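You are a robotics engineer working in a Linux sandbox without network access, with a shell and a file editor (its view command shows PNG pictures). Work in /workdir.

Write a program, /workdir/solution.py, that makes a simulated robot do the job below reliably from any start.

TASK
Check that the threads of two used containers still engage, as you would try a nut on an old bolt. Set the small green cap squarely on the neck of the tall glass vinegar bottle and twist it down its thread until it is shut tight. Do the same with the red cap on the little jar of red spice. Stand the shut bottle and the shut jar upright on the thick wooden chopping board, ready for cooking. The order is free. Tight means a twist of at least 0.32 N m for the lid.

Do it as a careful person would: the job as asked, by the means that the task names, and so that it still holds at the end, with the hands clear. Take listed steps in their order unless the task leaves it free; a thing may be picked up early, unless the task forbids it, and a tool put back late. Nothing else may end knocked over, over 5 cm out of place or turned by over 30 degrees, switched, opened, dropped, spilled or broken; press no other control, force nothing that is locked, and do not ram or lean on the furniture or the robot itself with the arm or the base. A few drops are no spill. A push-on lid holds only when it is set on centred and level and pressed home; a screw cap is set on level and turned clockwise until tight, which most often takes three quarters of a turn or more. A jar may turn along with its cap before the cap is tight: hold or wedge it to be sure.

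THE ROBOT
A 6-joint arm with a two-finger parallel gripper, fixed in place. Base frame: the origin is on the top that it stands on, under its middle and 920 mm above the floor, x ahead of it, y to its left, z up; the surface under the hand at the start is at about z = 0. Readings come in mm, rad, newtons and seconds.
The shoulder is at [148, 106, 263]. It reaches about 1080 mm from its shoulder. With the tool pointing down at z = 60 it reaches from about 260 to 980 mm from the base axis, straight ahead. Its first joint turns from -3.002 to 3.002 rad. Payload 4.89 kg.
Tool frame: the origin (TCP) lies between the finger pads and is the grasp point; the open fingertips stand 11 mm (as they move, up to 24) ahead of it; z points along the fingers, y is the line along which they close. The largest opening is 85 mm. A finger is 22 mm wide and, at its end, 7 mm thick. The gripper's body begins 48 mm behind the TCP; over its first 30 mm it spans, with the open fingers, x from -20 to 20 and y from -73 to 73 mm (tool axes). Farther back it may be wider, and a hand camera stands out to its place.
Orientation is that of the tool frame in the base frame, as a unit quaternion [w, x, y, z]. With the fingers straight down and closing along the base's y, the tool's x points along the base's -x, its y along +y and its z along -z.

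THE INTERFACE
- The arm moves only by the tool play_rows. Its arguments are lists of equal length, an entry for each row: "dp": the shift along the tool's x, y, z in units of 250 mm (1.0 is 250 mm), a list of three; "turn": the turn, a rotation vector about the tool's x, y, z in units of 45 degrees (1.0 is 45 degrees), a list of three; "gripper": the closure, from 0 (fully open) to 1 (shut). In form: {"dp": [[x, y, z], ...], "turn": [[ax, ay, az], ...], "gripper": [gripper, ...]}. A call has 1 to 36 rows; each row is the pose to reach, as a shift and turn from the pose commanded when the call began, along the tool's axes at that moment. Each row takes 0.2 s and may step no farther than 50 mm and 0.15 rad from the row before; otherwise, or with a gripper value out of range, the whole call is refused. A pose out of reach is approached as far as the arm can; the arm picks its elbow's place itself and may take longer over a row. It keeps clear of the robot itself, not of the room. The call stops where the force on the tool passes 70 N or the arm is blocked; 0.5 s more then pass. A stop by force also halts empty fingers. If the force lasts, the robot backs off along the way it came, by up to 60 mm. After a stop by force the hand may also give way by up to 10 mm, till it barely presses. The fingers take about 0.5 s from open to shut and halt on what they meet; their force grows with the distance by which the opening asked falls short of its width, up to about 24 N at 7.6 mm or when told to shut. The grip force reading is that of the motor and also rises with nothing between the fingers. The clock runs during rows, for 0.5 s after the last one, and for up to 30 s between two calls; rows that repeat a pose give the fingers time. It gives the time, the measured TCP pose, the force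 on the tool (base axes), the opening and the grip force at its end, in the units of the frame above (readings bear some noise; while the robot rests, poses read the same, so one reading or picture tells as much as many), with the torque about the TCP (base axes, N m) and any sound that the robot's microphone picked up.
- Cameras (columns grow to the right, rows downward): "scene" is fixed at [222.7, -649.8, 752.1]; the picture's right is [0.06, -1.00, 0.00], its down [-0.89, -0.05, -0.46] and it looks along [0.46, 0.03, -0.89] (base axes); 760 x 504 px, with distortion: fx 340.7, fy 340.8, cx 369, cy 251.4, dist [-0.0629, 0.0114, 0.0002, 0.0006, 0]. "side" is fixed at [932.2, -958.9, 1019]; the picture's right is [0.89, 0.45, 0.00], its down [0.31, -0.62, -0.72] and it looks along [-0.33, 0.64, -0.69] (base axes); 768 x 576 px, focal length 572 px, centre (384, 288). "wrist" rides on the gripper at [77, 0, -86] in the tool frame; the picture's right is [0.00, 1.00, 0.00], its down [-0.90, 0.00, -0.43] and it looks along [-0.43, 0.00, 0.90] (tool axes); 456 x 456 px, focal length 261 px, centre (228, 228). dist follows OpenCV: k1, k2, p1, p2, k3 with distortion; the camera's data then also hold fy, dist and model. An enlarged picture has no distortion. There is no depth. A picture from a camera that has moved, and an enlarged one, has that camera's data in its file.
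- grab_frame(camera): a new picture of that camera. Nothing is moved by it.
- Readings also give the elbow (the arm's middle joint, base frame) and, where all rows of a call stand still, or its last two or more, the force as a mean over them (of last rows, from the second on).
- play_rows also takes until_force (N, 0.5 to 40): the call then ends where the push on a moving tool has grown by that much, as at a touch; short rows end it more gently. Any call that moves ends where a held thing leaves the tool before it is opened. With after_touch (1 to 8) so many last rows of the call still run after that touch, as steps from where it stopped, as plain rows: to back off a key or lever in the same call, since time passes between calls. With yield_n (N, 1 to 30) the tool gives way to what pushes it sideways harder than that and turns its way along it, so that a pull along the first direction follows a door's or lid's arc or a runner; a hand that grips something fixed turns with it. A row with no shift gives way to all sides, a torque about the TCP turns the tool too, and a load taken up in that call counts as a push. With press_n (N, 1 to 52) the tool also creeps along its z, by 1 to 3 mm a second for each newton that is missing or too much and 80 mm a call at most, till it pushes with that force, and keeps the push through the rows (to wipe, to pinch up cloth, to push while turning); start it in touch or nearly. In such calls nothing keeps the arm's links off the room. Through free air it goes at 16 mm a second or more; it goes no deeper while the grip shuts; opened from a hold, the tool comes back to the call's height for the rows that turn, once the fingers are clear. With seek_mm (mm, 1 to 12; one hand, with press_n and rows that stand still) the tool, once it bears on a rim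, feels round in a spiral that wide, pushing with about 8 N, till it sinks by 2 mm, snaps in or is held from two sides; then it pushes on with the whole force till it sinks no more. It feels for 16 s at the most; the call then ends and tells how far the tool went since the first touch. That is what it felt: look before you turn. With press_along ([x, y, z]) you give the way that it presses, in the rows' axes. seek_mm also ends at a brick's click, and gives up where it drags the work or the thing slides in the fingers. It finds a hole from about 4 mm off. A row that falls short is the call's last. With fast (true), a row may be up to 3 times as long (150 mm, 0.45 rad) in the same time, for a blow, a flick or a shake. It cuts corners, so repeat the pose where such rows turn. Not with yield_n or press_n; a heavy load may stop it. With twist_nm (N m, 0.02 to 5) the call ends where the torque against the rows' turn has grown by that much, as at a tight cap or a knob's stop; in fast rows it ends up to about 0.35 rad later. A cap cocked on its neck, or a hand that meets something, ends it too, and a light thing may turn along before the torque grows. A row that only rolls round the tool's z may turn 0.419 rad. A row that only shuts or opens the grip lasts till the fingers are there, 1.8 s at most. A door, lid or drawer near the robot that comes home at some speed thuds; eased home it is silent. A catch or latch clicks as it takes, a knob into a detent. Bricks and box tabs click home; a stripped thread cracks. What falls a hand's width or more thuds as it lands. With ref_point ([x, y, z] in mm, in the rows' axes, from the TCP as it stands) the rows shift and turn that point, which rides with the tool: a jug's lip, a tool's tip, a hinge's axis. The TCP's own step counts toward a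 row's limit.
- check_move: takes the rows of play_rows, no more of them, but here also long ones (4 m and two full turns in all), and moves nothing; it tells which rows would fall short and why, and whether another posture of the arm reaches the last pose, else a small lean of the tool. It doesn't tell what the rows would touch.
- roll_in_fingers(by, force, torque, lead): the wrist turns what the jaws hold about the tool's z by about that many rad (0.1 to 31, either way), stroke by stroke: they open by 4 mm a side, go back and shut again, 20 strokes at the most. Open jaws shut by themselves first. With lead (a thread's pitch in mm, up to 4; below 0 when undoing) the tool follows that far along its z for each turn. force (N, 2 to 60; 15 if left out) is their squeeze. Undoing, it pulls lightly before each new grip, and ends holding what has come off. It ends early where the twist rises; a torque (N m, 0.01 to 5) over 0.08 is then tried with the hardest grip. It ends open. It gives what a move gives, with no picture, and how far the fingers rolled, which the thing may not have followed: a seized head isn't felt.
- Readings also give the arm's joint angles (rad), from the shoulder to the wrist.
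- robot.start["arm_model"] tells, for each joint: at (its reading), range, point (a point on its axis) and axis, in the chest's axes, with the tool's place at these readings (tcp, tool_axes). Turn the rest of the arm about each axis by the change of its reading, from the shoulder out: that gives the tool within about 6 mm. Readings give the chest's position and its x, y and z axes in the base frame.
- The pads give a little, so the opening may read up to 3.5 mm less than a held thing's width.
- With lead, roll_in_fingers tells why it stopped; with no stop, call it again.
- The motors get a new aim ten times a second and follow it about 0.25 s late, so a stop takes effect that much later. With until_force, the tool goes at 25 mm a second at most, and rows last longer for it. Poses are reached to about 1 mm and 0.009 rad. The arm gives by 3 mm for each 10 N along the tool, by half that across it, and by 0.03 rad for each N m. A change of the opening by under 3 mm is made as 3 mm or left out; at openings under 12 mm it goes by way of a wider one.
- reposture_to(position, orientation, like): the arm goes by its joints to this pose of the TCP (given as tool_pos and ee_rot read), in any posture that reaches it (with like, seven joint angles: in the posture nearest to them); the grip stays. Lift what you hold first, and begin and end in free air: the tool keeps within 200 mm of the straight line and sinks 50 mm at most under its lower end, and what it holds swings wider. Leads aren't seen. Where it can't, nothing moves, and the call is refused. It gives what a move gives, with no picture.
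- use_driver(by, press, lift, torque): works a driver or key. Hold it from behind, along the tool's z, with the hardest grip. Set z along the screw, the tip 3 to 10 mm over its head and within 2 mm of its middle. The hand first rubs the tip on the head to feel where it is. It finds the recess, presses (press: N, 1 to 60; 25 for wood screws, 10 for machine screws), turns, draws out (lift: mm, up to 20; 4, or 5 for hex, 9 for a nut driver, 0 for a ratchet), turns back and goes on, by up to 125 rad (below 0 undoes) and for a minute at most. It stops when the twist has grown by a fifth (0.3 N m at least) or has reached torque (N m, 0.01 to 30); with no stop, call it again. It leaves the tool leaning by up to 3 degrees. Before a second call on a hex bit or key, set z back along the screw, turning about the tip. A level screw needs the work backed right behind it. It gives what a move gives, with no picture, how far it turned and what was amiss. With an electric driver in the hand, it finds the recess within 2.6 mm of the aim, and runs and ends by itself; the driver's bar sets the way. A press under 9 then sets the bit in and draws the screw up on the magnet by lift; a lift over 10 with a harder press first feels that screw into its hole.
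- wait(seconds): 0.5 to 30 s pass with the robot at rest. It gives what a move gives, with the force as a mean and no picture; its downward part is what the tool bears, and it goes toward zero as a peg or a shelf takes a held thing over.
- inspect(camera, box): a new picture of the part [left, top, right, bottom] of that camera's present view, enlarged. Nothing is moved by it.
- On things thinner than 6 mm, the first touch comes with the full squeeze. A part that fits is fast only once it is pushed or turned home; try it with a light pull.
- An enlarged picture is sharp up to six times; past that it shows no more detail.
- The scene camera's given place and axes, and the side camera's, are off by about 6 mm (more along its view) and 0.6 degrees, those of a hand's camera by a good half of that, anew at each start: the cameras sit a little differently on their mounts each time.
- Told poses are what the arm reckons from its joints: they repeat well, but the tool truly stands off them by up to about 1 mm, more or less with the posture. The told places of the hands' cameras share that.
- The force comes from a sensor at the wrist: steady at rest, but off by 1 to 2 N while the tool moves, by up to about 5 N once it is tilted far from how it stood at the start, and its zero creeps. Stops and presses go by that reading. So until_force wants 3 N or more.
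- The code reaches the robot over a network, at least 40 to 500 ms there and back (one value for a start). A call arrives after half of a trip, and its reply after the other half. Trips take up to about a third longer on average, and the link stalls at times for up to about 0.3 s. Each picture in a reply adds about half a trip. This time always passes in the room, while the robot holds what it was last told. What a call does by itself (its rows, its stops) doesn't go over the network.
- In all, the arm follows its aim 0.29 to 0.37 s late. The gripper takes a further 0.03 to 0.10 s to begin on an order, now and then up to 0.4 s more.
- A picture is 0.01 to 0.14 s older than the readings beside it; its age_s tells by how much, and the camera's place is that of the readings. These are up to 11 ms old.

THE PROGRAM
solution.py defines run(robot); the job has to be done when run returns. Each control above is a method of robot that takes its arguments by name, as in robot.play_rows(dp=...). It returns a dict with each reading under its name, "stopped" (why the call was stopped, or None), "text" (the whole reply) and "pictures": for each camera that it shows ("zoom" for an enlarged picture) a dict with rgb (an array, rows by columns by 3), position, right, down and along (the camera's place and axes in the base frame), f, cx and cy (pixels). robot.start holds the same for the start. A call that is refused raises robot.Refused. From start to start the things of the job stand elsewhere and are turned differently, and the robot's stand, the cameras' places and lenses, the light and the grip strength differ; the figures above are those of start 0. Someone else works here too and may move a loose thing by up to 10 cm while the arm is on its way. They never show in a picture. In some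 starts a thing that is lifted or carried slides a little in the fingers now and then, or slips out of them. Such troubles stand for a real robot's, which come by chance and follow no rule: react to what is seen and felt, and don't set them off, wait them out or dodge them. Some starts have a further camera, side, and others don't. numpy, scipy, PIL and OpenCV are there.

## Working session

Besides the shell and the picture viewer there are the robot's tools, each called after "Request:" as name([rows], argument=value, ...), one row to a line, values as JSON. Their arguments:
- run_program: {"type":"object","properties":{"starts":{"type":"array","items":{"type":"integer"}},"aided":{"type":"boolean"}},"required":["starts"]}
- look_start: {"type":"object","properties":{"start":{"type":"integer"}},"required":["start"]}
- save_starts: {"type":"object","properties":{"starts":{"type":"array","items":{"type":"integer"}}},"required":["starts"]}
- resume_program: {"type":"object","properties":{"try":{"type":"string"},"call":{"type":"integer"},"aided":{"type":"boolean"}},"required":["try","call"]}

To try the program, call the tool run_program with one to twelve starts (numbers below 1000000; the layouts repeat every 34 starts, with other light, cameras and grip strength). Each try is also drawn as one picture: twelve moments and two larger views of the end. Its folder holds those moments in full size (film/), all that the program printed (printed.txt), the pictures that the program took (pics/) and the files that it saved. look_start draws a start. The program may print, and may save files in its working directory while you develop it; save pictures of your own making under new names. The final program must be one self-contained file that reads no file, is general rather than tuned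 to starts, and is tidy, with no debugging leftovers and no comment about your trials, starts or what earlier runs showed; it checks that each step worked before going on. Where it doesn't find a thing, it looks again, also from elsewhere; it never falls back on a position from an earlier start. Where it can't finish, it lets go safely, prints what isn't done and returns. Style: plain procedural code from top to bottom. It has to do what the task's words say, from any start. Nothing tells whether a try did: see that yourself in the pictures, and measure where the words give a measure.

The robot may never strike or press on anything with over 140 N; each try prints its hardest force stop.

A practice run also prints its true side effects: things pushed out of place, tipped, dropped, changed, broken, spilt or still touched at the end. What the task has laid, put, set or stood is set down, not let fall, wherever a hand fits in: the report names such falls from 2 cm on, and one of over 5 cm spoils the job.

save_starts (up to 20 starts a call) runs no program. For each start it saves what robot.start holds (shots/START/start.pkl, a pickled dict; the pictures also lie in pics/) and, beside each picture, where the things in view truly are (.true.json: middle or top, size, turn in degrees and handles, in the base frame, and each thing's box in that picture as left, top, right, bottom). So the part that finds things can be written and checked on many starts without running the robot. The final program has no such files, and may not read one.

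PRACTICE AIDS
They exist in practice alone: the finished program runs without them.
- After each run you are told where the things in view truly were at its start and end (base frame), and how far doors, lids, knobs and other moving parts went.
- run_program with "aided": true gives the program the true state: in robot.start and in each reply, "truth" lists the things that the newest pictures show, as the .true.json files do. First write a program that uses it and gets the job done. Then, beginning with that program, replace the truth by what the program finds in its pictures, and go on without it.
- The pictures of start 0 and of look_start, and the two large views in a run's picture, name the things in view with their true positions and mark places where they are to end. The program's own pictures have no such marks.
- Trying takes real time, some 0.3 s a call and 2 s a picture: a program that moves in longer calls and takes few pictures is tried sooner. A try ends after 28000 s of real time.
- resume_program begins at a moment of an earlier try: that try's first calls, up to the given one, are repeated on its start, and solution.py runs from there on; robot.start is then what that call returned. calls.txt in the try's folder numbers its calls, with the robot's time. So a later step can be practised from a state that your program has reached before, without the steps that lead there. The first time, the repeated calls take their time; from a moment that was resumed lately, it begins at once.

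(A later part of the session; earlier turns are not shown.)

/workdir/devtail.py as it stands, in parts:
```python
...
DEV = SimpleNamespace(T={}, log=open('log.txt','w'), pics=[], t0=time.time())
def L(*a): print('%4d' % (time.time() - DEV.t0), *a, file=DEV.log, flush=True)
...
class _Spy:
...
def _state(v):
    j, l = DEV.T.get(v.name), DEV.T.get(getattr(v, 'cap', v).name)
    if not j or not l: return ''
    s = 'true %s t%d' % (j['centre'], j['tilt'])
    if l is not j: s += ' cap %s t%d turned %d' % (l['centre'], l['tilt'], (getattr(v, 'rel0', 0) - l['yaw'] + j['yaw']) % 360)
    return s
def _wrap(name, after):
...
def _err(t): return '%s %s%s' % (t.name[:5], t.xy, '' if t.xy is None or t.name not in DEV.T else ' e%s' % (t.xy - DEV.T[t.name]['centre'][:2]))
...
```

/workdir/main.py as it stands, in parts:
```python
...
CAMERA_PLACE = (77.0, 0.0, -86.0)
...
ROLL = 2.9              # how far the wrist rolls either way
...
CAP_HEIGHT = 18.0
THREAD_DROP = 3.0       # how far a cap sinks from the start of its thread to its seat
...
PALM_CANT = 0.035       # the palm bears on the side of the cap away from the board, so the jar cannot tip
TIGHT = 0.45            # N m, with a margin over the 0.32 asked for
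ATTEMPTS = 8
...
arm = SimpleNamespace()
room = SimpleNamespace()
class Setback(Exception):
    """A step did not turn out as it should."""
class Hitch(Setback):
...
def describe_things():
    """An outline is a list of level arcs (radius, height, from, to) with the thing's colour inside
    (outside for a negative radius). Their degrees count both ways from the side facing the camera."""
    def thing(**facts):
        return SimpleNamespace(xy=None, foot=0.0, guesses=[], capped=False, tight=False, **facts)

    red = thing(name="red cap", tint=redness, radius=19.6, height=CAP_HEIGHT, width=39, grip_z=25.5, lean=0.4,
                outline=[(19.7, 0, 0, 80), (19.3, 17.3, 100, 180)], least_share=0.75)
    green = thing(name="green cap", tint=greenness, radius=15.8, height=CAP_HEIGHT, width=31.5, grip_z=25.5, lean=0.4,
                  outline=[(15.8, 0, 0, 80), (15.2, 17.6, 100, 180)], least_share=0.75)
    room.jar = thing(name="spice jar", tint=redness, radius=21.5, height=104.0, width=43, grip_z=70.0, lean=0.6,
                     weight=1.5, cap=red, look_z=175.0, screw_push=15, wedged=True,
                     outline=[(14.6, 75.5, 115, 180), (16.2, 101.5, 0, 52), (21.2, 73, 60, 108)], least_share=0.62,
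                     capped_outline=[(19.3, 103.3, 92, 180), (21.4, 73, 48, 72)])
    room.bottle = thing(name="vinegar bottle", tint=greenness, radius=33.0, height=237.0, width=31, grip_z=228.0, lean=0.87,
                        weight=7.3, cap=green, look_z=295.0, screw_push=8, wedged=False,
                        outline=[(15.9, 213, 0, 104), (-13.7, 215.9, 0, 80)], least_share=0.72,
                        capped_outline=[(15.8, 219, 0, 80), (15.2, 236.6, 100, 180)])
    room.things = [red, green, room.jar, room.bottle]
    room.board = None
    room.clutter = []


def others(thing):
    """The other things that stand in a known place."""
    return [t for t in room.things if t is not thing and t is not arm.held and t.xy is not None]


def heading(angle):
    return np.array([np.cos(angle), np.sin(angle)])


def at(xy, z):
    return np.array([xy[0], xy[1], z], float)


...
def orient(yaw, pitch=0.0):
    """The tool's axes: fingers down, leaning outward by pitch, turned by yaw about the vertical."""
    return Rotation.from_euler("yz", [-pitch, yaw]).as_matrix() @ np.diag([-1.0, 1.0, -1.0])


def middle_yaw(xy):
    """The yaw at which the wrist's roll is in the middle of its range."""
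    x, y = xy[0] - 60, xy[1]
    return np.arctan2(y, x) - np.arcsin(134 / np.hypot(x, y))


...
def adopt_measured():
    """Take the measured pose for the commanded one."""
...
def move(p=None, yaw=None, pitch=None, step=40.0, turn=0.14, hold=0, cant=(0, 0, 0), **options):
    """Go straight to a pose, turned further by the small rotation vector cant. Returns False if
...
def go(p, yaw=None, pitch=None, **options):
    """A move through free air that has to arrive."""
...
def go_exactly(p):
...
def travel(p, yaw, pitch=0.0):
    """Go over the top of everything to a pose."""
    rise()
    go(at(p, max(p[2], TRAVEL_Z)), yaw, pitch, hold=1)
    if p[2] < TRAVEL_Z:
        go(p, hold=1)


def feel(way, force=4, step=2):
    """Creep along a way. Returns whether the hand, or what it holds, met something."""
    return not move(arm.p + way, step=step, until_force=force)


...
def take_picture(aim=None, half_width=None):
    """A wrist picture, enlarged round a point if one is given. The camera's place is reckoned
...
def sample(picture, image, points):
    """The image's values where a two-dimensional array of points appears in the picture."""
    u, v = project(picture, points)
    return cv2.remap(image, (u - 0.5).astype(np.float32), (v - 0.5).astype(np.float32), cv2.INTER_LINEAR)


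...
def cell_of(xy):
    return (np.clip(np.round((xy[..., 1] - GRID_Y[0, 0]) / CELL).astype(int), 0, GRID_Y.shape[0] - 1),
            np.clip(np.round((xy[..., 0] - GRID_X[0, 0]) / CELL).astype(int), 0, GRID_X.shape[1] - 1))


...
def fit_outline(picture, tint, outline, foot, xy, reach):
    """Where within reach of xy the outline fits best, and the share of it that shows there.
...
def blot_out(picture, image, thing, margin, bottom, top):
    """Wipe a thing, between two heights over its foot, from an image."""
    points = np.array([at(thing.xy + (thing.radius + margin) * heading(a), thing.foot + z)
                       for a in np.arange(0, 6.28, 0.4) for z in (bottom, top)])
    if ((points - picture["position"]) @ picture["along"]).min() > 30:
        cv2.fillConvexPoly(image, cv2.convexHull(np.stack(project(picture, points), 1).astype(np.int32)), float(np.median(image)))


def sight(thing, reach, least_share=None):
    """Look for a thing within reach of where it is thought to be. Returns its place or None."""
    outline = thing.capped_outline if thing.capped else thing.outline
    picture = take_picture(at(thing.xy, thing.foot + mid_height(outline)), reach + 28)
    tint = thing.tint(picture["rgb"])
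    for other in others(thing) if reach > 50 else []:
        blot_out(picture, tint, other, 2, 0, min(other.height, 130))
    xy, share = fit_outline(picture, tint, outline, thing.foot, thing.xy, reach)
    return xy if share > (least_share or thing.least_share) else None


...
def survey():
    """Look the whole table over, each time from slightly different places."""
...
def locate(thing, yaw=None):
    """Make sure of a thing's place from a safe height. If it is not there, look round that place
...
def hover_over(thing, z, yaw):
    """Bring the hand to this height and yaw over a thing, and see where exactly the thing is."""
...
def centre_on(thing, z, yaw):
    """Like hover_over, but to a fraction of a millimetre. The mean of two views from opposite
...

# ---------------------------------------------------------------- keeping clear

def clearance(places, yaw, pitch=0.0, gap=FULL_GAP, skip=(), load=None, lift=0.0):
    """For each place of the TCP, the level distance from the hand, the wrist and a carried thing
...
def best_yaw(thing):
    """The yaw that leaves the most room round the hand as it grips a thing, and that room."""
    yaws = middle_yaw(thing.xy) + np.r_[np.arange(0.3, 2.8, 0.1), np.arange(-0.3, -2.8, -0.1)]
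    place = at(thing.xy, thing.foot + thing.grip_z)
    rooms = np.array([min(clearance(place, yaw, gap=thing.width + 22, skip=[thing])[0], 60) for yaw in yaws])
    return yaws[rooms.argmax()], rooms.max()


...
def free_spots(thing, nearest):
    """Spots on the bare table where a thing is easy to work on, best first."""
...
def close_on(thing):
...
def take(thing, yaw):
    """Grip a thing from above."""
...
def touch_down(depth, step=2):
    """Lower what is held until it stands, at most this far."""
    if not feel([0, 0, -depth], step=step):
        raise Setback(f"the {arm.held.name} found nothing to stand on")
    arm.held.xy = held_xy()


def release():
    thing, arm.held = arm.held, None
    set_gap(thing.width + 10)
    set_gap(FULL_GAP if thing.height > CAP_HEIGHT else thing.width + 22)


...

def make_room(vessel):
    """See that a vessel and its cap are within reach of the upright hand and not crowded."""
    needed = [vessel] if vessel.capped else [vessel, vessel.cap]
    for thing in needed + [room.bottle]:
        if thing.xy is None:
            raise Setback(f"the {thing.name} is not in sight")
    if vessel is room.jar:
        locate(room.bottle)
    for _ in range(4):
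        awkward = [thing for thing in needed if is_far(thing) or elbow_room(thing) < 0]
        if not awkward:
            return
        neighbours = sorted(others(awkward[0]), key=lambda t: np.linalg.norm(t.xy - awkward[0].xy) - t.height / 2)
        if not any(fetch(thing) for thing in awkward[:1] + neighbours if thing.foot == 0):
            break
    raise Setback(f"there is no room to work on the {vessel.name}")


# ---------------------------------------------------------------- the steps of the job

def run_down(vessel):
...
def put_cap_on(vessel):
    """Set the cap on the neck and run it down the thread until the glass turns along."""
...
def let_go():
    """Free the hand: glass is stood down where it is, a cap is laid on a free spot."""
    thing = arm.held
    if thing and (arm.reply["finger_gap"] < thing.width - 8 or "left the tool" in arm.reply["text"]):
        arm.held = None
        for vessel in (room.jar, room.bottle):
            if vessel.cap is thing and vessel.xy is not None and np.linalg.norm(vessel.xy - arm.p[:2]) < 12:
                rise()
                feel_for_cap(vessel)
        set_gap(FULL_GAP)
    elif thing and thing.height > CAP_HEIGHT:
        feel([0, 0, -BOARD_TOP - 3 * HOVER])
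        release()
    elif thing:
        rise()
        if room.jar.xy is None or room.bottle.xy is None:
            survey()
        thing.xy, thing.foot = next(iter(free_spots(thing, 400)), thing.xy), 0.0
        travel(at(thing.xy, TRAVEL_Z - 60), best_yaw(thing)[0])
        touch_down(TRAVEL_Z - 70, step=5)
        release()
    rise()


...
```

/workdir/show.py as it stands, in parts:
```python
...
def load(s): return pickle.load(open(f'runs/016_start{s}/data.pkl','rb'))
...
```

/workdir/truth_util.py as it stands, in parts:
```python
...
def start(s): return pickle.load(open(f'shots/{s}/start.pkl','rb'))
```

```bash
cd /workdir; ls runs/023_start12/pics | head -50 | tr '\n' ' '
```

```text
000_scene.json 000_scene.png 000_side.json 000_side.png 000_wrist.json 000_wrist.png 003_wrist.json 003_wrist.png 006_wrist.json 006_wrist.png 008_wrist.json 008_wrist.png 011_wrist.json 011_wrist.png 013_wrist.json 013_wrist.png 015_wrist.json 015_wrist.png 018_wrist.json 018_wrist.png 021_wrist.json 021_wrist.png 023_zoom.json 023_zoom.png 029_zoom.json 029_zoom.png 031_zoom.json 031_zoom.png 037_zoom.json 037_zoom.png 055_wrist.json 055_wrist.png 058_wrist.json 058_wrist.png 060_wrist.json 060_wrist.png 063_wrist.json 063_wrist.png 065_wrist.json 065_wrist.png 067_wrist.json 067_wrist.png 070_wrist.json 070_wrist.png 073_wrist.json 073_wrist.png 075_zoom.json 075_zoom.png 079_zoom.json 079_zoom.png 
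```

```bash
cd /workdir && ./lg 21 . 200 | awk '/stand_on_board/{f=1} f' | head -60 | grep -v hangs_free; sed -n 226,290p runs/023_start21/calls.txt | cut -c1-170 | head -5
```

```text
1161 198 stand_on_board true [501, -296, 90] t0 cap [501, -296, 135] t0 turned 270 t=315
1170 201 route (15, [([670., 10.])])
1197 213 close_on vinegar bottle gap 25.8 f 40.6 p [1108.1 -5.2 218.6] true [1112, -6, 117] t0 cap [830, -100, 9] t0 turned 289
1197 213 take_leaning vineg [1112.3 -5.5] e[0.3 0.5]
1197 213 route (15, [([670., 10.])])
1237 224 feel True [665.4 10.3 218.5] F [0.8, -0.7, -6.8]
1244 226 release vin [669, 10, 117] t0
1244 226 fetch true [669, 10, 117] t0 cap [830, -100, 9] t0 turned 289 t=363
1302 238 centre_on green [830.8 -99.9] e[0.8 0.1] cam [77.8 0.3]
1329 245 close_on green cap gap 31.3 f 40.1 p [831.2 -99.5 26.5] true [830, -100, 9] t0
1372 256 centre_on vineg [669.5 10.3] e[0.5 0.3] cam [78.6 0.4]
1399 261 feel True [669.8 10.1 259.7] F [0.1, 0, 0.9]
1404 262 move [670. 10. 259.6] yaw 2.69 F [-1.4, 0.2, 9.1] Mz 0.00 242] t0 turned 0
1467 264 move [670. 10.6 261.6] yaw -2.51 F [1, 0.8, 8.2] Mz 0.00 44] t1 turned 284
1534 266 move [670.3 9.9 261.7] yaw 2.69 F [1.4, 0.2, 8.7] Mz -0.02 44] t1 turned 348
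1534 266 run_down False true [662, 18, 118] t6 cap [671, 9, 244] t1 turned 348
1591 278 centre_on vineg [674.9 12.2] e[0.9 0.2] cam [78.7 0.4]
1606 280 feel True [674.9 11.9 259.8] F [0.5, 0.5, 1.3]
1614 281 move [675.1 11.9 259.6] yaw 2.69 F [-0.8, 0.5, 7.3] Mz 0.00 242] t1 turned 0
1679 283 move [675.3 12.9 261.9] yaw -2.51 F [1, 1, 6.7] Mz -0.01 44] t1 turned 282
1745 285 move [676.1 12. 261.5] yaw 2.69 F [1.1, -0.1, 8.4] Mz 0.00 44] t1 turned 354
1745 285 run_down False true [667, 21, 118] t7 cap [676, 12, 244] t1 turned 354
1815 297 centre_on vineg [681.3 18.5] e[0.3 0.5] cam [78.6 0.3]
1847 302 feel True [681.6 18.5 259.3] F [0.5, 0.1, 0.5]
1854 303 move [681.8 18.5 259.2] yaw 2.70 F [-0.6, 0.4, 7.3] Mz 0.02 242] t0 turned 0
1915 305 move [681.3 18.7 247.2] yaw -2.50 F [-1.6, 0.8, 8.1] Mz 0.04 30] t0 turned 293
1915 305 run_down True true [681, 19, 117] t0 cap [682, 19, 230] t0 turned 293
1922 307 release vin [680, 20, 117] t0 gre [680, 20, 230] t0
1927 309 put_cap_on true [680, 20, 117] t0 cap [680, 20, 230] t0 turned 293 t=510
1959 318 move [681.5 18.9 191. ] yaw 1.31 F [-1.8, 0.6, 13.3] Mz 0.03 30] t0 turned 293
1964 319 move [682.4 19.1 190.6] yaw 1.31 F [-3.3, 0, 26.5] Mz 0.00 30] t0 turned 293
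1968 320 move [683.1 18.2 190.7] yaw 1.31 F [-4.4, 1.9, 39.3] Mz 0.00 30] t0 turned 293
1971 321 move [683.2 18.3 190.6] yaw 1.31 F [-5.2, 1.4, 45.4] Mz -0.01 30] t0 turned 293
1976 322 move [683.6 18.4 190.6] yaw 1.31 F [-5.7, 1.2, 49.9] Mz 0.00 30] t0 turned 293
1983 323 move [683.7 18.3 190.5] yaw 1.23 F [-6, 2.1, 51.6] Mz -0.05 30] t0 turned 298
1989 324 move [684.2 18.3 190.6] yaw 1.15 F [-6.7, 1.5, 52.1] Mz 0.05 30] t0 turned 302
1997 325 move [684. 18.4 190.6] yaw 1.07 F [-6, 1.4, 49.7] Mz 0.05 30] t0 turned 307
2001 326 move [683.9 18.3 190.5] yaw 0.99 F [-6.5, 1.3, 51.3] Mz 0.05 30] t0 turned 311
2006 327 move [683.9 18.4 190.5] yaw 0.91 F [-6, 1.7, 51.2] Mz 0.03 30] t0 turned 315
2011 328 move [683.8 18.5 190.3] yaw 0.83 F [-6.1, 2.2, 51.4] Mz 0.03 30] t0 turned 319
2017 329 move [684.2 18.6 190.3] yaw 0.75 F [-6.2, 1.4, 51.7] Mz 0.04 30] t0 turned 324
2023 330 move [684.2 18.7 190.2] yaw 0.67 F [-6.5, 1.2, 51.5] Mz 0.06 30] t0 turned 328
2028 331 move [684.3 18.7 190.2] yaw 0.59 F [-6.2, 1.6, 51.9] Mz 0.05 29] t0 turned 333
2032 332 move [683.8 18.6 190.1] yaw 0.51 F [-5.7, 2.2, 49] Mz 0.06 29] t0 turned 337
2039 333 move [683.9 18.7 190. ] yaw 0.43 F [-6, 1.9, 51.3] Mz 0.04 29] t0 turned 342
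2044 334 move [683.8 18.8 190. ] yaw 0.35 F [-5.7, 2.6, 51.1] Mz 0.04 29] t0 turned 347
2050 335 move [684.2 19. 190. ] yaw 0.27 F [-5.9, 1.8, 51.6] Mz 0.04 29] t0 turned 351
2056 336 move [683.8 18.9 189.9] yaw 0.19 F [-6, 2.5, 51.4] Mz 0.04 29] t0 turned 355
2061 337 move [683.9 18.9 189.8] yaw 0.11 F [-5.7, 3, 51.2] Mz 0.03 29] t0 turned 359
2067 338 move [683.7 19. 189.6] yaw 0.03 F [-6, 2.5, 51.4] Mz 0.05 229] t0 turned 4
2072 339 move [683.8 19.1 189.6] yaw -0.05 F [-6, 1.5, 51.6] Mz 0.05 229] t0 turned 8
226 363.0 s play_rows
227 364.5 s play_rows
228 366.4 s play_rows
229 371.4 s play_rows
230 373.0 s play_rows
```

```bash
cd /workdir && cat show.py; cat exp1.py; ls runs/023_start12/pics | grep zoom.png | tr '\n' ' '; python - <<'E'
import cv2,numpy as np,glob
fs=['029','031','079','081','083']
import os
ims=[]
for f in sorted(glob.glob('runs/023_start12/pics/*_zoom.png'))[:8]:
    im=cv2.resize(cv2.imread(f),(300,300)); cv2.putText(im,os.path.basename(f)[:3],(5,20),0,0.7,(255,255,255),2); ims.append(im)
cv2.imwrite('v.png',np.vstack([np.hstack(ims[:4]),np.hstack(ims[4:8])]))
E
```

```text
import pickle,sys,cv2,numpy as np
S=[0,4,6,7,8,10,11,15,16,21,22,31]
def load(s): return pickle.load(open(f'runs/016_start{s}/data.pkl','rb'))
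def sheet(ims,n,sz,fn='v/a.jpg'):
    ims=[cv2.resize(np.ascontiguousarray(i[...,::-1]),(sz,sz) if np.isscalar(sz) else sz,interpolation=cv2.INTER_AREA) for i in ims]
    while len(ims)%n: ims.append(ims[0]*0)
    cv2.imwrite(fn,np.vstack([np.hstack(ims[i:i+n]) for i in range(0,len(ims),n)]),[1,92])

def run(robot):
    robot = _Spy(robot)
    arm.robot, arm.reply, arm.held = robot, robot.start, None
    arm.closure, arm.surveys, arm.camera_place = 0.0, 0, np.array(CAMERA_PLACE)
    adopt_measured(); arm.pitch = 0.0; describe_things(); DEV.limit = 1e9
    go(arm.p + [0, 0, 12]); take_picture()
    ims = []
    for off, tl in [((1, 0), (-.9, -1.)), ((1, 0), (0, -2.)), ((2, -1), (-.9, -1.)), ((0, 0), (-1.5, -2.))]:
        cant = np.radians([tl[1], -tl[0], 0])
        xy = np.array(DEV.T['red cap']['centre'][:2])
        go(at(xy + off, 70)); roll(-np.pi / 2 + 1.2); go_exactly(at(xy + off, 68)); move(arm.p + at(48 * np.radians(tl), 0), cant=cant, hold=2)
        f0, m0 = np.array(arm.reply['ft_force']), np.array(arm.reply['moment'])
        move(arm.p + [0, 0, -19], step=2, until_force=5, cant=cant); arm.pitch = 0.0; v = room.jar; v.rel0 = -149 + 0 if 0 else 0; inward = np.array([0, -1.])
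        L('OFF', off, tl, xy)
        for i in range(20 if off == (1, 0) and tl[0] else 10):
            force = np.array(arm.reply["ft_force"]) - f0
            bearing = force[2] > PALM_PUSH - 6
            shift = at(inward * np.clip((WEDGE_PUSH + force[:2] @ inward) / 6, -1, 1) * bearing, -np.clip((PALM_PUSH - force[2]) / 3.2, -3, 6))
            ok = move(arm.p + shift, yaw=arm.yaw - 0.08 * bearing, turn=0.04, step=3, cant=cant)
            p, A = measured(); F = np.array(arm.reply['ft_force']) - f0; Mo = (np.array(arm.reply['moment']) - m0) * 1000
            palm = p - 48 * A[:, 2]; Mp = Mo - np.cross(palm - p, F)
            L(' %.2f palm' % arm.yaw, palm[:2] - xy, 'tilt', np.degrees(A[:2, 2]), 'F', F, 'cop', A[:2, :2].T @ np.array([-Mp[1], Mp[0]]) / F[2], 'Mz %.2f' % (Mp[2] / 1000), 'cap', np.array(DEV.T['red cap']['centre'][:2]) - xy, 'jar', np.array(DEV.T['spice jar']['centre'][:2]) - xy, (DEV.T['spice jar']['yaw'] - DEV.T['red cap']['yaw']) % 360, '' if ok else 'STOP')
            if not ok: break
        move(arm.p + [0, 0, 30], step=8); adopt_measured(); arm.pitch = 0.0
023_zoom.png 029_zoom.png 031_zoom.png 037_zoom.png 075_zoom.png 079_zoom.png 082_zoom.png 088_zoom.png 101_zoom.png 103_zoom.png 109_zoom.png 130_zoom.png 136_zoom.png 156_zoom.png 161_zoom.png 177_zoom.png 183_zoom.png 231_zoom.png 236_zoom.png 238_zoom.png 243_zoom.png 254_zoom.png 256_zoom.png 261_zoom.png 280_zoom.png 285_zoom.png 304_zoom.png 309_zoom.png 327_zoom.png 332_zoom.png 377_zoom.png 382_zoom.png 384_zoom.png 
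```

View /workdir/v.png

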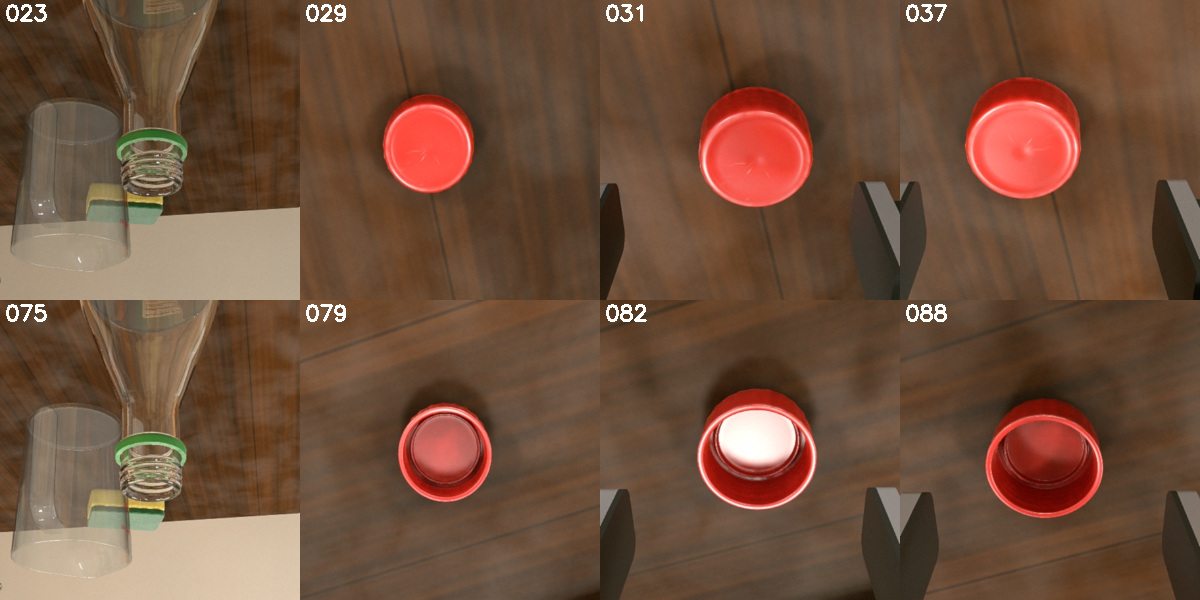

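```bash
cd /workdir && cp main.py main_v2.py && python - <<'E'
import re
s=open('main.py').read()

s=s.replace('''TIGHT = 0.45 ''','''PINCH = (2.0, 0.0, 20.0)                # where in the tool's frame a cap is held to be turned over
PINCH_PITCHES = (np.pi / 6, -np.pi / 3)  # a quarter turn that keeps the camera off the table
TIGHT = 0.45 ''')

s=s.replace('''        return SimpleNamespace(xy=None, foot=0.0, guesses=[], capped=False, tight=False, **facts)
''','''        return SimpleNamespace(xy=None, foot=0.0, guesses=[], capped=False, tight=False, fallen=False, axis=None, **facts)
''')
s=s.replace('''red = thing(name="red cap", tint=redness, radius''','''red = thing(name="red cap", tint=redness, least_tint=0.27, radius''')
s=s.replace('''green = thing(name="green cap", tint=greenness, radius''','''green = thing(name="green cap", tint=greenness, least_tint=0.08, radius''')

s=s.replace('''def sight(thing, reach, least_share=None):
    """Look for a thing within reach of where it is thought to be. Returns its place or None."""
''','''def patch_of(cap, reach):
    """The least rectangle round the patch of a cap's colour, whichever way the cap lies, as its
    middle, its sides and the direction of the first side. None if there is no such patch."""
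    z = cap.foot + (CAP_HEIGHT / 2 if cap.axis is None else cap.radius)
    picture = take_picture(at(cap.xy, z), reach + 35)
    tint = cap.tint(picture["rgb"])
    for other in others(cap) if reach > 50 else []:
        blot_out(picture, tint, other, 2, 0, min(other.height, 130))
    a = np.arange(-reach - 35, reach + 35, 0.5)
    x, y = np.meshgrid(cap.xy[0] + a, cap.xy[1] + a)
    coloured = (sample(picture, tint, np.dstack([x, y, np.full_like(x, z)])) > cap.least_tint).astype(np.uint8)
    coloured = cv2.morphologyEx(cv2.morphologyEx(coloured, cv2.MORPH_CLOSE, np.ones((5, 5))), cv2.MORPH_OPEN, np.ones((3, 3)))
    boxes = [cv2.minAreaRect(contour) for contour in cv2.findContours(coloured, cv2.RETR_EXTERNAL, cv2.CHAIN_APPROX_SIMPLE)[0]]
    patches = [(cap.xy + a[0] + np.multiply(middle, 0.5), np.multiply(sides, 0.5), np.radians(angle)) for middle, sides, angle in boxes]
    patches = [patch for patch in patches if patch[1].min() > CAP_HEIGHT - 5 and cap.width - 6 < patch[1].max() < cap.width + 22]
    return min(patches, key=lambda patch: np.linalg.norm(patch[0] - cap.xy), default=None)


def sight(thing, reach, least_share=None):
    """Look for a thing within reach of where it is thought to be. Returns its place or None."""
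    if thing.fallen:
        patch = patch_of(thing, reach)
        return patch and patch[0]
''')

s=s.replace('''# ---------------------------------------------------------------- keeping clear
''','''def examine(cap):
    """See from straight above whether a fallen cap lies on its edge, and which way its axis points."""
    locate(cap)
    go(at(cap.xy - (orient(arm.yaw) @ arm.camera_place)[:2], arm.p[2]), hold=1)
    patch = patch_of(cap, 15)
    if patch is None:
        raise Setback(f"the {cap.name} does not show from above")
    cap.xy, sides, direction = patch
    cap.axis = direction + np.pi / 2 * sides.argmin() if sides.min() < 0.8 * sides.max() else None


def shows_hollow(cap):
    """Whether a cap lies on its back: then its far half shows the inner wall, darker than the rim."""
    cap.xy = hover_over(cap, cap.foot + CAP_HEIGHT + 48, best_yaw(cap)[0])
    picture = take_picture(at(cap.xy, cap.foot + CAP_HEIGHT), 35)
    xy, _ = fit_outline(picture, cap.tint(picture["rgb"]), cap.outline, cap.foot, cap.xy, 5)
    radii, angles = np.meshgrid(cap.radius - np.arange(0, 9, 0.25), np.arctan2(*(xy - picture["position"][:2])[::-1]) + np.arange(-0.6, 0.61, 0.05))
    far_half = np.dstack([xy[0] + radii * np.cos(angles), xy[1] + radii * np.sin(angles), np.full_like(radii, cap.foot + CAP_HEIGHT)])
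    light = np.median(sample(picture, picture["rgb"].max(2), far_half), axis=0)
    return np.median(light[16:]) < 0.75 * light[:12].max()


# ---------------------------------------------------------------- keeping clear
''')

s=s.replace('''    place = at(thing.xy, thing.foot + thing.grip_z)
    rooms =''','''    if thing.axis is not None:
        yaws = thing.axis + np.pi * np.arange(-2, 3)
        yaws = yaws[np.abs(yaws - middle_yaw(thing.xy)) < ROLL]
    place = at(thing.xy, thing.foot + thing.grip_z)
    rooms =''')

s=s.replace('''# ---------------------------------------------------------------- the steps of the job
''','''def pinch_pose(xy, z, pitch):
    return at(xy, z) - orient(middle_yaw(xy), pitch) @ PINCH, middle_yaw(xy), pitch


def turning_spot(cap):
    """A free spot with room for the hand to lie over both ways."""
    for spot in free_spots(cap, 450):
        beyond = spot + np.outer(np.arange(0, 280, 20), heading(middle_yaw(spot)))
        if (np.linalg.norm(spot) < 700 and room.bare[cell_of(beyond)].min() > 40
                and all(clearance(*pinch_pose(spot, 9, pitch), skip=[cap])[0] > 25 for pitch in (0.0, *PINCH_PITCHES))):
            return spot
    raise Setback(f"there is no room to turn the {cap.name} over")


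def turn_over(cap, quarters):
    """Take a cap to a free spot and turn it over there, a quarter at a time."""
    spot = turning_spot(cap)
    take(cap, best_yaw(cap)[0])
    cap.foot = 0.0
    travel(at(spot, cap.grip_z + 25), middle_yaw(spot))
    touch_down(35)
    release()
    for _ in range(quarters):
        z = CAP_HEIGHT / 2 if cap.axis is None else cap.radius
        go(arm.p + [0, 0, 20])
        go(*pinch_pose(spot, z + 20, PINCH_PITCHES[0]), hold=1)
        go(*pinch_pose(spot, z, PINCH_PITCHES[0]), step=5, hold=1)
        close_on(cap)
        go(arm.p + [0, 0, 25])
        go(*pinch_pose(spot, cap.radius + 10, PINCH_PITCHES[1]), hold=1)
        touch_down(cap.radius + 10)
        cap.xy, cap.axis = spot, middle_yaw(spot) if cap.axis is None else None
        release()
    go(arm.p + [0, 0, 40])
    go(arm.p + [0, 0, 60], pitch=0.0)


def set_upright(cap):
    """Bring a fallen cap to lie with its opening down again."""
    for _ in range(4):
        if cap.axis is None and not shows_hollow(cap):
            cap.fallen = False
            return
        turn_over(cap, 2 if cap.axis is None else 1)
        examine(cap)
    raise Setback(f"the {cap.name} does not come upright")


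# ---------------------------------------------------------------- the steps of the job
''')

s=s.replace('''        arm.held = None
        for vessel in (room.jar, room.bottle):''','''        arm.held, thing.fallen = None, thing.height == CAP_HEIGHT
        for vessel in (room.jar, room.bottle):''')
s=s.replace('''        make_room(vessel)
        if not vessel.capped:
            put_cap_on(vessel)''','''        if vessel.cap.fallen and not vessel.capped:
            examine(vessel.cap)
        make_room(vessel)
        if not vessel.capped:
            if vessel.cap.fallen:
                set_upright(vessel.cap)
            put_cap_on(vessel)''')
open('main.py','w').write(s)
E
cat >> devtail.py <<'E'
def cheat(robot):
    robot = _Spy(robot)
    arm.robot, arm.reply, arm.held = robot, robot.start, None
    arm.closure, arm.surveys, arm.camera_place = 0.0, 0, np.array(CAMERA_PLACE)
    adopt_measured(); describe_things(); DEV.limit = 1e9
    survey()
_wrap('examine', lambda r, c: '%s axis %s true %s' % (_err(c), c.axis, {k: DEV.T[c.name][k] for k in ('centre', 'tilt', 'yaw')}))
_wrap('patch_of', lambda r, c, reach: '%s true %s' % (r, DEV.T.get(c.name, {}).get('centre')))
_wrap('shows_hollow', lambda r, c: '%s tilt %d' % (r, DEV.T[c.name]['tilt']))
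_wrap('turning_spot', lambda r, c: str(r))
E
cat > exp3.py <<'E'

def run(robot):
    cheat(robot)
    cap = room.things[0] if int(robot.start['tool_pos'][0]) % 2 else room.things[1]
    cap.fallen = True
    examine(cap); shows_hollow(cap)
    turn_over(cap, 1); examine(cap)
    turn_over(cap, 1); examine(cap)
    if cap.axis is None and not shows_hollow(cap):
        turn_over(cap, 2); examine(cap)
    set_upright(cap)
E
./mke exp3.py; python - <<'E'
import pickle,json,glob
for s in range(34):
    st=pickle.load(open(f'/workdir/shots/{s}/start.pkl','rb'))
    T={}
    for f in glob.glob(f'/workdir/shots/{s}/**/*.true.json',recursive=True):
        j=json.load(open(f))
        for t in (j if isinstance(j,list) else j.get('things',j.get('truth',[]))): T[t['name']]=t
    print(s,int(st['tool_pos'][0])%2,[ (n[:3],T[n].get('centre',T[n].get('top'))[:2]) for n in ('spice jar','vinegar bottle') if n in T])
E
```

```text
0 0 [('spi', [573.0, -82.0]), ('vin', [1021.0, 5.0])]
1 1 [('spi', [667.0, 4.0]), ('vin', [896.0, -61.0])]
2 1 [('spi', [675.0, 52.0]), ('vin', [960.0, 85.0])]
3 1 [('spi', [425.0, -10.0]), ('vin', [922.0, -94.0])]
4 0 [('spi', [882.0, -39.0]), ('vin', [965.0, 111.0])]
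5 1 [('spi', [515.0, 127.0]), ('vin', [1064.0, 48.0])]
6 1 [('spi', [636.0, -157.0]), ('vin', [1058.0, -44.0])]
7 0 [('spi', [824.0, -2.0]), ('vin', [940.0, -45.0])]
8 1 [('spi', [693.0, -9.0]), ('vin', [1085.0, -131.0])]
9 1 [('spi', [497.0, 81.0]), ('vin', [708.0, -61.0])]
10 1 [('spi', [617.0, 103.0]), ('vin', [1067.0, 6.0])]
11 1 [('spi', [573.0, -185.0]), ('vin', [789.0, -9.0])]
12 1 [('spi', [811.0, 60.0]), ('vin', [900.0, -137.0])]
13 0 [('spi', [844.0, 12.0]), ('vin', [1027.0, -16.0])]
14 1 [('spi', [678.0, 54.0]), ('vin', [919.0, -71.0])]
15 0 [('spi', [638.0, -106.0]), ('vin', [704.0, -23.0])]
16 1 [('spi', [463.0, -180.0]), ('vin', [789.0, 66.0])]
17 0 [('spi', [635.0, -75.0]), ('vin', [925.0, 39.0])]
18 0 [('spi', [721.0, 64.0]), ('vin', [1030.0, 9.0])]
19 1 [('spi', [643.0, -69.0]), ('vin', [1090.0, 50.0])]
20 1 [('spi', [644.0, 62.0]), ('vin', [871.0, 30.0])]
21 1 [('spi', [491.0, -25.0]), ('vin', [1112.0, -6.0])]
22 0 [('spi', [755.0, -162.0]), ('vin', [850.0, -8.0])]
23 1 [('spi', [623.0, -53.0]), ('vin', [1087.0, -119.0])]
24 1 [('spi', [519.0, -35.0]), ('vin', [1013.0, -138.0])]
25 0 [('spi', [410.0, -58.0]), ('vin', [1024.0, -146.0])]
26 0 [('spi', [520.0, 103.0]), ('vin', [1093.0, -22.0])]
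27 0 [('spi', [484.0, 29.0]), ('vin', [811.0, -65.0])]
28 1 [('spi', [667.0, -6.0]), ('vin', [921.0, 33.0])]
29 1 [('spi', [476.0, -53.0]), ('vin', [914.0, -141.0])]
30 0 [('spi', [691.0, 76.0]), ('vin', [940.0, -140.0])]
31 0 [('spi', [704.0, -149.0]), ('vin', [740.0, 20.0])]
32 1 [('spi', [547.0, -58.0]), ('vin', [755.0, 40.0])]
33 0 [('spi', [565.0, 28.0]), ('vin', [1071.0, -11.0])]
```

```bash
cd /workdir && cat > exp3.py <<'E'

def flips(cap):
    cap.fallen = True
    examine(cap); shows_hollow(cap)
    turn_over(cap, 1); examine(cap)
    turn_over(cap, 1); examine(cap)
    if cap.axis is None and not shows_hollow(cap):
        turn_over(cap, 2); examine(cap)
    set_upright(cap)

def offsets(vessel, direction):
    cap = vessel.cap
    take(cap, best_yaw(cap)[0])
    go(arm.p + [0, 0, 20], step=10)
    thread_z = vessel.foot + vessel.height - CAP_HEIGHT + cap.grip_z + THREAD_DROP
    centre_on(vessel, vessel.foot + vessel.look_z, middle_yaw(vessel.xy) + ROLL)
    for d in (4, 2.5, 2, 1.6, 1.3, 1.0, 0.7, 0.3):
        go_exactly(at(vessel.xy + d * heading(direction), thread_z + 17))
        r = arm.robot.wait(seconds=0.5); f0, m0 = np.array(r['ft_force']), np.array(r['moment'])
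        feel([0, 0, -25])
        move(hold=2, press_n=8)
        for _ in range(3):
            r = arm.robot.wait(seconds=0.5); F, M = np.array(r['ft_force']) - f0, (np.array(r['moment']) - m0) * 1000
            L('OFF', d, 'dir', heading(direction), 'dz %.1f' % (r['tool_pos'][2] - thread_z), 'F', F, 'M', M, 'cop', np.array([-M[1] + 0, M[0]]) / F[2], _state(vessel))
        adopt_measured(); arm.pitch = 0.0
        if arm.p[2] < thread_z + 4: break
        go(arm.p + [0, 0, 8], step=5)

def run(robot):
    cheat(robot)
    x = int(DEV.T['spice jar']['centre'][0])
    plan = {497: (3, 0), 638: (3, 3.14), 547: (3, 1.57), 484: (3, -1.57), 667: (2, 0.8), 675: (2, 3.9), 573: 0, 425: 1, 515: 0, 824: 1, 844: 0, 635: 1}
    what = plan[min(plan, key=lambda k: abs(k - x))]
    if isinstance(what, int): flips(room.things[what])
    else: offsets(room.things[what[0]], what[1])
E
./mke exp3.py
```

```text
(no output)
```

Request:
run_program(starts=[9,15,32,27,1,2,0,3,5,7,13,17], aided=true)

```text
start 9: the program ran to its end; ended at 186 s after 122 calls; force stops 0; side effects: vinegar/cap is still touched; picture: runs/024_start9/film.png
truly, at the start (base frame, mm): vinegar bottle middle [708.0, -61.0, 117.0], turned 69.0 degrees; spice jar middle [497.0, 81.0, 50.0], turned 126.0 degrees; chopping board middle [422.0, -410.0, 20.0], turned 180.0 degrees
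truly, at the end (base frame, mm): vinegar bottle middle [708.0, -61.0, 117.0], turned 69.0 degrees; spice jar middle [497.0, 81.0, 50.0], turned 126.0 degrees; chopping board middle [422.0, -410.0, 20.0], turned 180.0 degrees; lid middle [709.0, -61.0, 231.0], turned -77.0 degrees; lid middle [530.0, -50.0, 9.0], turned 180.0 degrees; peeled potato middle [569.0, -290.0, 63.0], turned -161.0 degrees; woven placemat middle [853.0, -391.0, 1.0], its own corners [[1048.0, -151.0, 1.0], [658.0, -151.0, 1.0], [658.0, -631.0, 1.0], [1048.0, -631.0, 1.0]], 100% lying open

start 15: the program ran to its end; ended at 206 s after 130 calls; force stops 0; side effects: vinegar/cap is still touched; picture: runs/024_start15/film.png
truly, at the start (base frame, mm): vinegar bottle middle [704.0, -23.0, 117.0], turned -92.0 degrees; spice jar middle [638.0, -106.0, 50.0], turned 82.0 degrees; chopping board middle [372.0, -460.0, 20.0], turned 180.0 degrees; peeled potato middle [519.0, -340.0, 63.0], turned -161.0 degrees; glass water bowl middle [382.0, -460.0, 83.0], turned -180.0 degrees; lid middle [480.0, -100.0, 9.0], turned 180.0 degrees
truly, at the end (base frame, mm): vinegar bottle middle [705.0, -23.0, 117.0], turned -92.0 degrees; spice jar middle [638.0, -106.0, 50.0], turned 82.0 degrees; chopping board middle [372.0, -460.0, 20.0], turned 180.0 degrees; lid middle [704.0, -23.0, 231.0], turned -82.0 degrees; lid middle [480.0, -100.0, 9.0], turned 180.0 degrees; peeled potato middle [519.0, -340.0, 63.0], turned -161.0 degrees

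start 32: the program ran to its end; ended at 152 s after 120 calls; force stops 0; side effects: vinegar/cap is still touched; picture: runs/024_start32/film.png
truly, at the start (base frame, mm): vinegar bottle middle [755.0, 40.0, 117.0], turned -102.0 degrees; spice jar middle [547.0, -58.0, 50.0], turned -90.0 degrees; chopping board middle [372.0, -460.0, 20.0], turned 180.0 degrees
truly, at the end (base frame, mm): vinegar bottle middle [755.0, 40.0, 117.0], turned -102.0 degrees; spice jar middle [547.0, -58.0, 50.0], turned -90.0 degrees; chopping board middle [372.0, -460.0, 20.0], turned 180.0 degrees; lid middle [755.0, 40.0, 231.0], turned -54.0 degrees; lid middle [480.0, -100.0, 9.0], turned 180.0 degrees

start 27: the program ran to its end; ended at 159 s after 117 calls; force stops 0; side effects: vinegar/cap is still touched; picture: runs/024_start27/film.png
truly, at the start (base frame, mm): vinegar bottle middle [811.0, -65.0, 117.0], turned -157.0 degrees; spice jar middle [484.0, 29.0, 50.0], turned -149.0 degrees; chopping board middle [372.0, -410.0, 20.0], turned 180.0 degrees; peeled potato middle [519.0, -290.0, 63.0], turned -161.0 degrees; glass water bowl middle [382.0, -410.0, 83.0], turned 180.0 degrees; lid middle [480.0, -50.0, 9.0], turned 180.0 degrees
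truly, at the end (base frame, mm): vinegar bottle middle [811.0, -65.0, 117.0], turned -156.0 degrees; spice jar middle [484.0, 29.0, 50.0], turned -149.0 degrees; chopping board middle [372.0, -410.0, 20.0], turned 180.0 degrees; lid middle [811.0, -65.0, 231.0], turned -57.0 degrees; cloth drawer middle [800.0, -60.0, -139.0], slid to 0.0 (shut 0.0, open 350.0); lid middle [480.0, -50.0, 9.0], turned 180.0 degrees; woven placemat middle [802.0, -391.0, 1.0], its own corners [[997.0, -151.0, 1.0], [607.0, -151.0, 1.0], [607.0, -631.0, 1.0], [997.0, -631.0, 1.0]], 100% lying open; peeled potato middle [519.0, -290.0, 63.0], turned -161.0 degrees
truly, parts that move: cloth drawer slides from 0 (shut) to 350 (open) mm: 0 at the start, 0 to 0 on the way, 0 at the end

start 1: the program ran to its end; ended at 149 s after 123 calls; force stops 0; side effects: spice jar/cap is still touched; picture: runs/024_start1/film.png
truly, at the start (base frame, mm): vinegar bottle middle [896.0, -61.0, 117.0], turned -171.0 degrees; spice jar middle [667.0, 4.0, 50.0], turned 143.0 degrees; chopping board middle [422.0, -460.0, 20.0], turned 180.0 degrees; peeled potato middle [569.0, -340.0, 63.0], turned -161.0 degrees; glass water bowl middle [432.0, -460.0, 83.0], turned 180.0 degrees; lid middle [530.0, -100.0, 9.0], turned 180.0 degrees
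truly, at the end (base frame, mm): vinegar bottle middle [896.0, -61.0, 117.0], turned -171.0 degrees; spice jar middle [668.0, 4.0, 50.0], turned 143.0 degrees; chopping board middle [422.0, -460.0, 20.0], turned 180.0 degrees; lid middle [669.0, 4.0, 98.0], turned -15.0 degrees; lid middle [780.0, -100.0, 9.0], turned 180.0 degrees; cloth drawer middle [850.0, -110.0, -139.0], slid to 0.0 (shut 0.0, open 350.0); peeled potato middle [569.0, -340.0, 63.0], turned -161.0 degrees
truly, parts that move: cloth drawer slides from 0 (shut) to 350 (open) mm: 0 at the start, 0 to 0 on the way, 0 at the end

start 2: the program ran to its end; ended at 120 s after 96 calls; force stops 0; side effects: spice jar/cap is still touched; picture: runs/024_start2/film.png
truly, at the start (base frame, mm): vinegar bottle middle [960.0, 85.0, 117.0], turned -79.0 degrees; spice jar middle [675.0, 52.0, 50.0], turned 156.0 degrees; chopping board middle [422.0, -410.0, 20.0], turned 180.0 degrees
truly, at the end (base frame, mm): vinegar bottle middle [960.0, 85.0, 117.0], turned -79.0 degrees; spice jar middle [675.0, 52.0, 50.0], turned 156.0 degrees; chopping board middle [422.0, -410.0, 20.0], turned 180.0 degrees; lid middle [674.0, 52.0, 101.0], turned -16.0 degrees; lid middle [780.0, -50.0, 9.0], turned 180.0 degrees; peeled potato middle [569.0, -290.0, 63.0], turned -161.0 degrees

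start 0: the program ran to its end; ended at 268 s after 174 calls; force stops 0; side effects: none; picture: runs/024_start0/film.png
truly, at the start (base frame, mm): vinegar bottle middle [1021.0, 5.0, 117.0], turned 128.0 degrees; spice jar middle [573.0, -82.0, 50.0], turned 140.0 degrees; chopping board middle [322.0, -460.0, 20.0], turned 180.0 degrees; peeled potato middle [469.0, -340.0, 63.0], turned -161.0 degrees; lid middle [680.0, -100.0, 9.0], turned 180.0 degrees
truly, at the end (base frame, mm): vinegar bottle middle [1021.0, 5.0, 117.0], turned 128.0 degrees; spice jar middle [573.0, -82.0, 50.0], turned 140.0 degrees; chopping board middle [322.0, -460.0, 20.0], turned 180.0 degrees; lid middle [647.0, 52.0, 9.0], turned -97.0 degrees; lid middle [680.0, -100.0, 9.0], turned 180.0 degrees; cloth drawer middle [750.0, -110.0, -139.0], slid to 0.0 (shut 0.0, open 350.0); peeled potato middle [469.0, -340.0, 63.0], turned -161.0 degrees
truly, parts that move: cloth drawer slides from 0 (shut) to 350 (open) mm: 0 at the start, 0 to 0 on the way, 0 at the end

start 3: the program ran to its end; ended at 244 s after 166 calls; force stops 0; side effects: none; picture: runs/024_start3/film.png
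truly, at the start (base frame, mm): vinegar bottle middle [922.0, -94.0, 117.0], turned 154.0 degrees; spice jar middle [425.0, -10.0, 50.0], turned -149.0 degrees; chopping board middle [372.0, -460.0, 20.0], turned 180.0 degrees; lid middle [480.0, -100.0, 9.0], turned 180.0 degrees; peeled potato middle [519.0, -340.0, 63.0], turned -161.0 degrees
truly, at the end (base frame, mm): vinegar bottle middle [922.0, -94.0, 117.0], turned 154.0 degrees; spice jar middle [425.0, -10.0, 50.0], turned -149.0 degrees; chopping board middle [372.0, -460.0, 20.0], turned 180.0 degrees; lid middle [690.0, 50.0, 9.0], turned 123.0 degrees; lid middle [480.0, -100.0, 9.0], turned 180.0 degrees; cloth drawer middle [800.0, -109.0, -139.0], slid to 0.0 (shut 0.0, open 350.0); peeled potato middle [519.0, -340.0, 63.0], turned -161.0 degrees
truly, parts that move: cloth drawer slides from 0 (shut) to 350 (open) mm: 0 at the start, 0 to 0 on the way, 0 at the end

start 5: the program ran to its end; ended at 241 s after 170 calls; force stops 0; side effects: none; picture: runs/024_start5/film.png
truly, at the start (base frame, mm): vinegar bottle middle [1064.0, 48.0, 117.0], turned -124.0 degrees; spice jar middle [515.0, 127.0, 50.0], turned 37.0 degrees; chopping board middle [422.0, -410.0, 20.0], turned 180.0 degrees
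truly, at the end (base frame, mm): vinegar bottle middle [1064.0, 48.0, 117.0], turned -124.0 degrees; spice jar middle [515.0, 127.0, 50.0], turned 37.0 degrees; chopping board middle [422.0, -410.0, 20.0], turned 180.0 degrees; lid middle [592.0, -11.0, 9.0], turned 162.0 degrees; lid middle [780.0, -50.0, 9.0], turned 180.0 degrees; peeled potato middle [569.0, -290.0, 63.0], turned -161.0 degrees; cloth drawer middle [850.0, -60.0, -139.0], slid to 0.0 (shut 0.0, open 350.0); glass water bowl middle [432.0, -410.0, 83.0], turned 180.0 degrees
truly, parts that move: cloth drawer slides from 0 (shut) to 350 (open) mm: 0 at the start, 0 to 0 on the way, 0 at the end

start 7: the program ran to its end; ended at 248 s after 165 calls; force stops 0; side effects: none; picture: runs/024_start7/film.png
truly, at the start (base frame, mm): vinegar bottle middle [940.0, -45.0, 117.0], turned -65.0 degrees; spice jar middle [824.0, -2.0, 50.0], turned 133.0 degrees; chopping board middle [422.0, -460.0, 20.0], turned 180.0 degrees; glass water bowl middle [432.0, -460.0, 83.0], turned -180.0 degrees; potato middle [95.0, -448.0, 88.0], turned -85.0 degrees; potato middle [84.0, -375.0, 72.0], turned 136.0 degrees; potato middle [43.0, -475.0, 77.0], turned 123.0 degrees; peeled potato middle [569.0, -340.0, 63.0], turned -161.0 degrees; potato middle [-6.0, -397.0, 83.0], turned -88.0 degrees; large glass bowl middle [16.0, -408.0, 59.0], turned 180.0 degrees; potato middle [11.0, -361.0, 34.0], turned -175.0 degrees; potato middle [18.0, -430.0, 34.0], turned 171.0 degrees
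truly, at the end (base frame, mm): vinegar bottle middle [940.0, -45.0, 117.0], turned -65.0 degrees; spice jar middle [824.0, -2.0, 50.0], turned 133.0 degrees; chopping board middle [422.0, -460.0, 20.0], turned 180.0 degrees; lid middle [652.0, -69.0, 9.0], turned 53.0 degrees; lid middle [530.0, -100.0, 9.0], turned 180.0 degrees; peeled potato middle [569.0, -340.0, 63.0], turned -161.0 degrees; woven placemat middle [853.0, -441.0, 1.0], its own corners [[1048.0, -201.0, 1.0], [658.0, -201.0, 1.0], [658.0, -681.0, 1.0], [1048.0, -681.0, 1.0]], 100% lying open; glass water bowl middle [432.0, -460.0, 83.0], turned -180.0 degrees

start 13: the program ran to its end; ended at 245 s after 167 calls; force stops 0; side effects: none; picture: runs/024_start13/film.png
truly, at the start (base frame, mm): vinegar bottle middle [1027.0, -16.0, 117.0], turned 85.0 degrees; spice jar middle [844.0, 12.0, 50.0], turned -18.0 degrees; chopping board middle [422.0, -460.0, 20.0], turned 180.0 degrees; lid middle [530.0, -100.0, 9.0], turned 180.0 degrees; peeled potato middle [569.0, -340.0, 63.0], turned -161.0 degrees
truly, at the end (base frame, mm): vinegar bottle middle [1027.0, -16.0, 117.0], turned 85.0 degrees; spice jar middle [844.0, 12.0, 50.0], turned -18.0 degrees; chopping board middle [422.0, -460.0, 20.0], turned 180.0 degrees; lid middle [533.0, -51.0, 9.0], turned -151.0 degrees; lid middle [780.0, -100.0, 9.0], turned 180.0 degrees; peeled potato middle [569.0, -340.0, 63.0], turned -161.0 degrees; glass water bowl middle [432.0, -460.0, 83.0], turned -180.0 degrees

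start 17: the program crashed; ended at 40 s after 25 calls; force stops 0; side effects: none; picture: runs/024_start17/film.png
truly, at the start (base frame, mm): vinegar bottle middle [925.0, 39.0, 117.0], turned -15.0 degrees; spice jar middle [635.0, -75.0, 50.0], turned 155.0 degrees; chopping board middle [372.0, -460.0, 20.0], turned 180.0 degrees; peeled potato middle [519.0, -340.0, 63.0], turned -161.0 degrees; glass water bowl middle [382.0, -460.0, 83.0], turned 180.0 degrees
truly, at the end (base frame, mm): vinegar bottle middle [925.0, 39.0, 117.0], turned -15.0 degrees; spice jar middle [635.0, -75.0, 50.0], turned 155.0 degrees; chopping board middle [372.0, -460.0, 20.0], turned 180.0 degrees; lid middle [730.0, -100.0, 9.0], turned 180.0 degrees; lid middle [480.0, -100.0, 9.0], turned 180.0 degrees; peeled potato middle [519.0, -340.0, 63.0], turned -161.0 degrees; woven placemat middle [802.0, -441.0, 1.0], its own corners [[997.0, -201.0, 1.0], [607.0, -201.0, 1.0], [607.0, -681.0, 1.0], [997.0, -681.0, 1.0]], 100% lying open
Traceback (most recent call last):
  File "solution.py", line 1190, in run
    if isinstance(what, int): flips(room.things[what])
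                              ~~~~~^^^^^^^^^^^^^^^^^^^
  File "solution.py", line 1161, in flips
    turn_over(cap, 1); examine(cap)
    ~~~~~~~~~^^^^^^^^
  File "solution.py", line 848, in turn_over
    spot = turning_spot(cap)
  File "solution.py", line 1105, in g
    try: r = f(*a, **k)
             ~^^^^^^^^^
  File "solution.py", line 843, in turning_spot
    raise Setback(f"there is no room to turn the {cap.name} over")
<run_path>.Setback: there is no room to turn the green cap over
```

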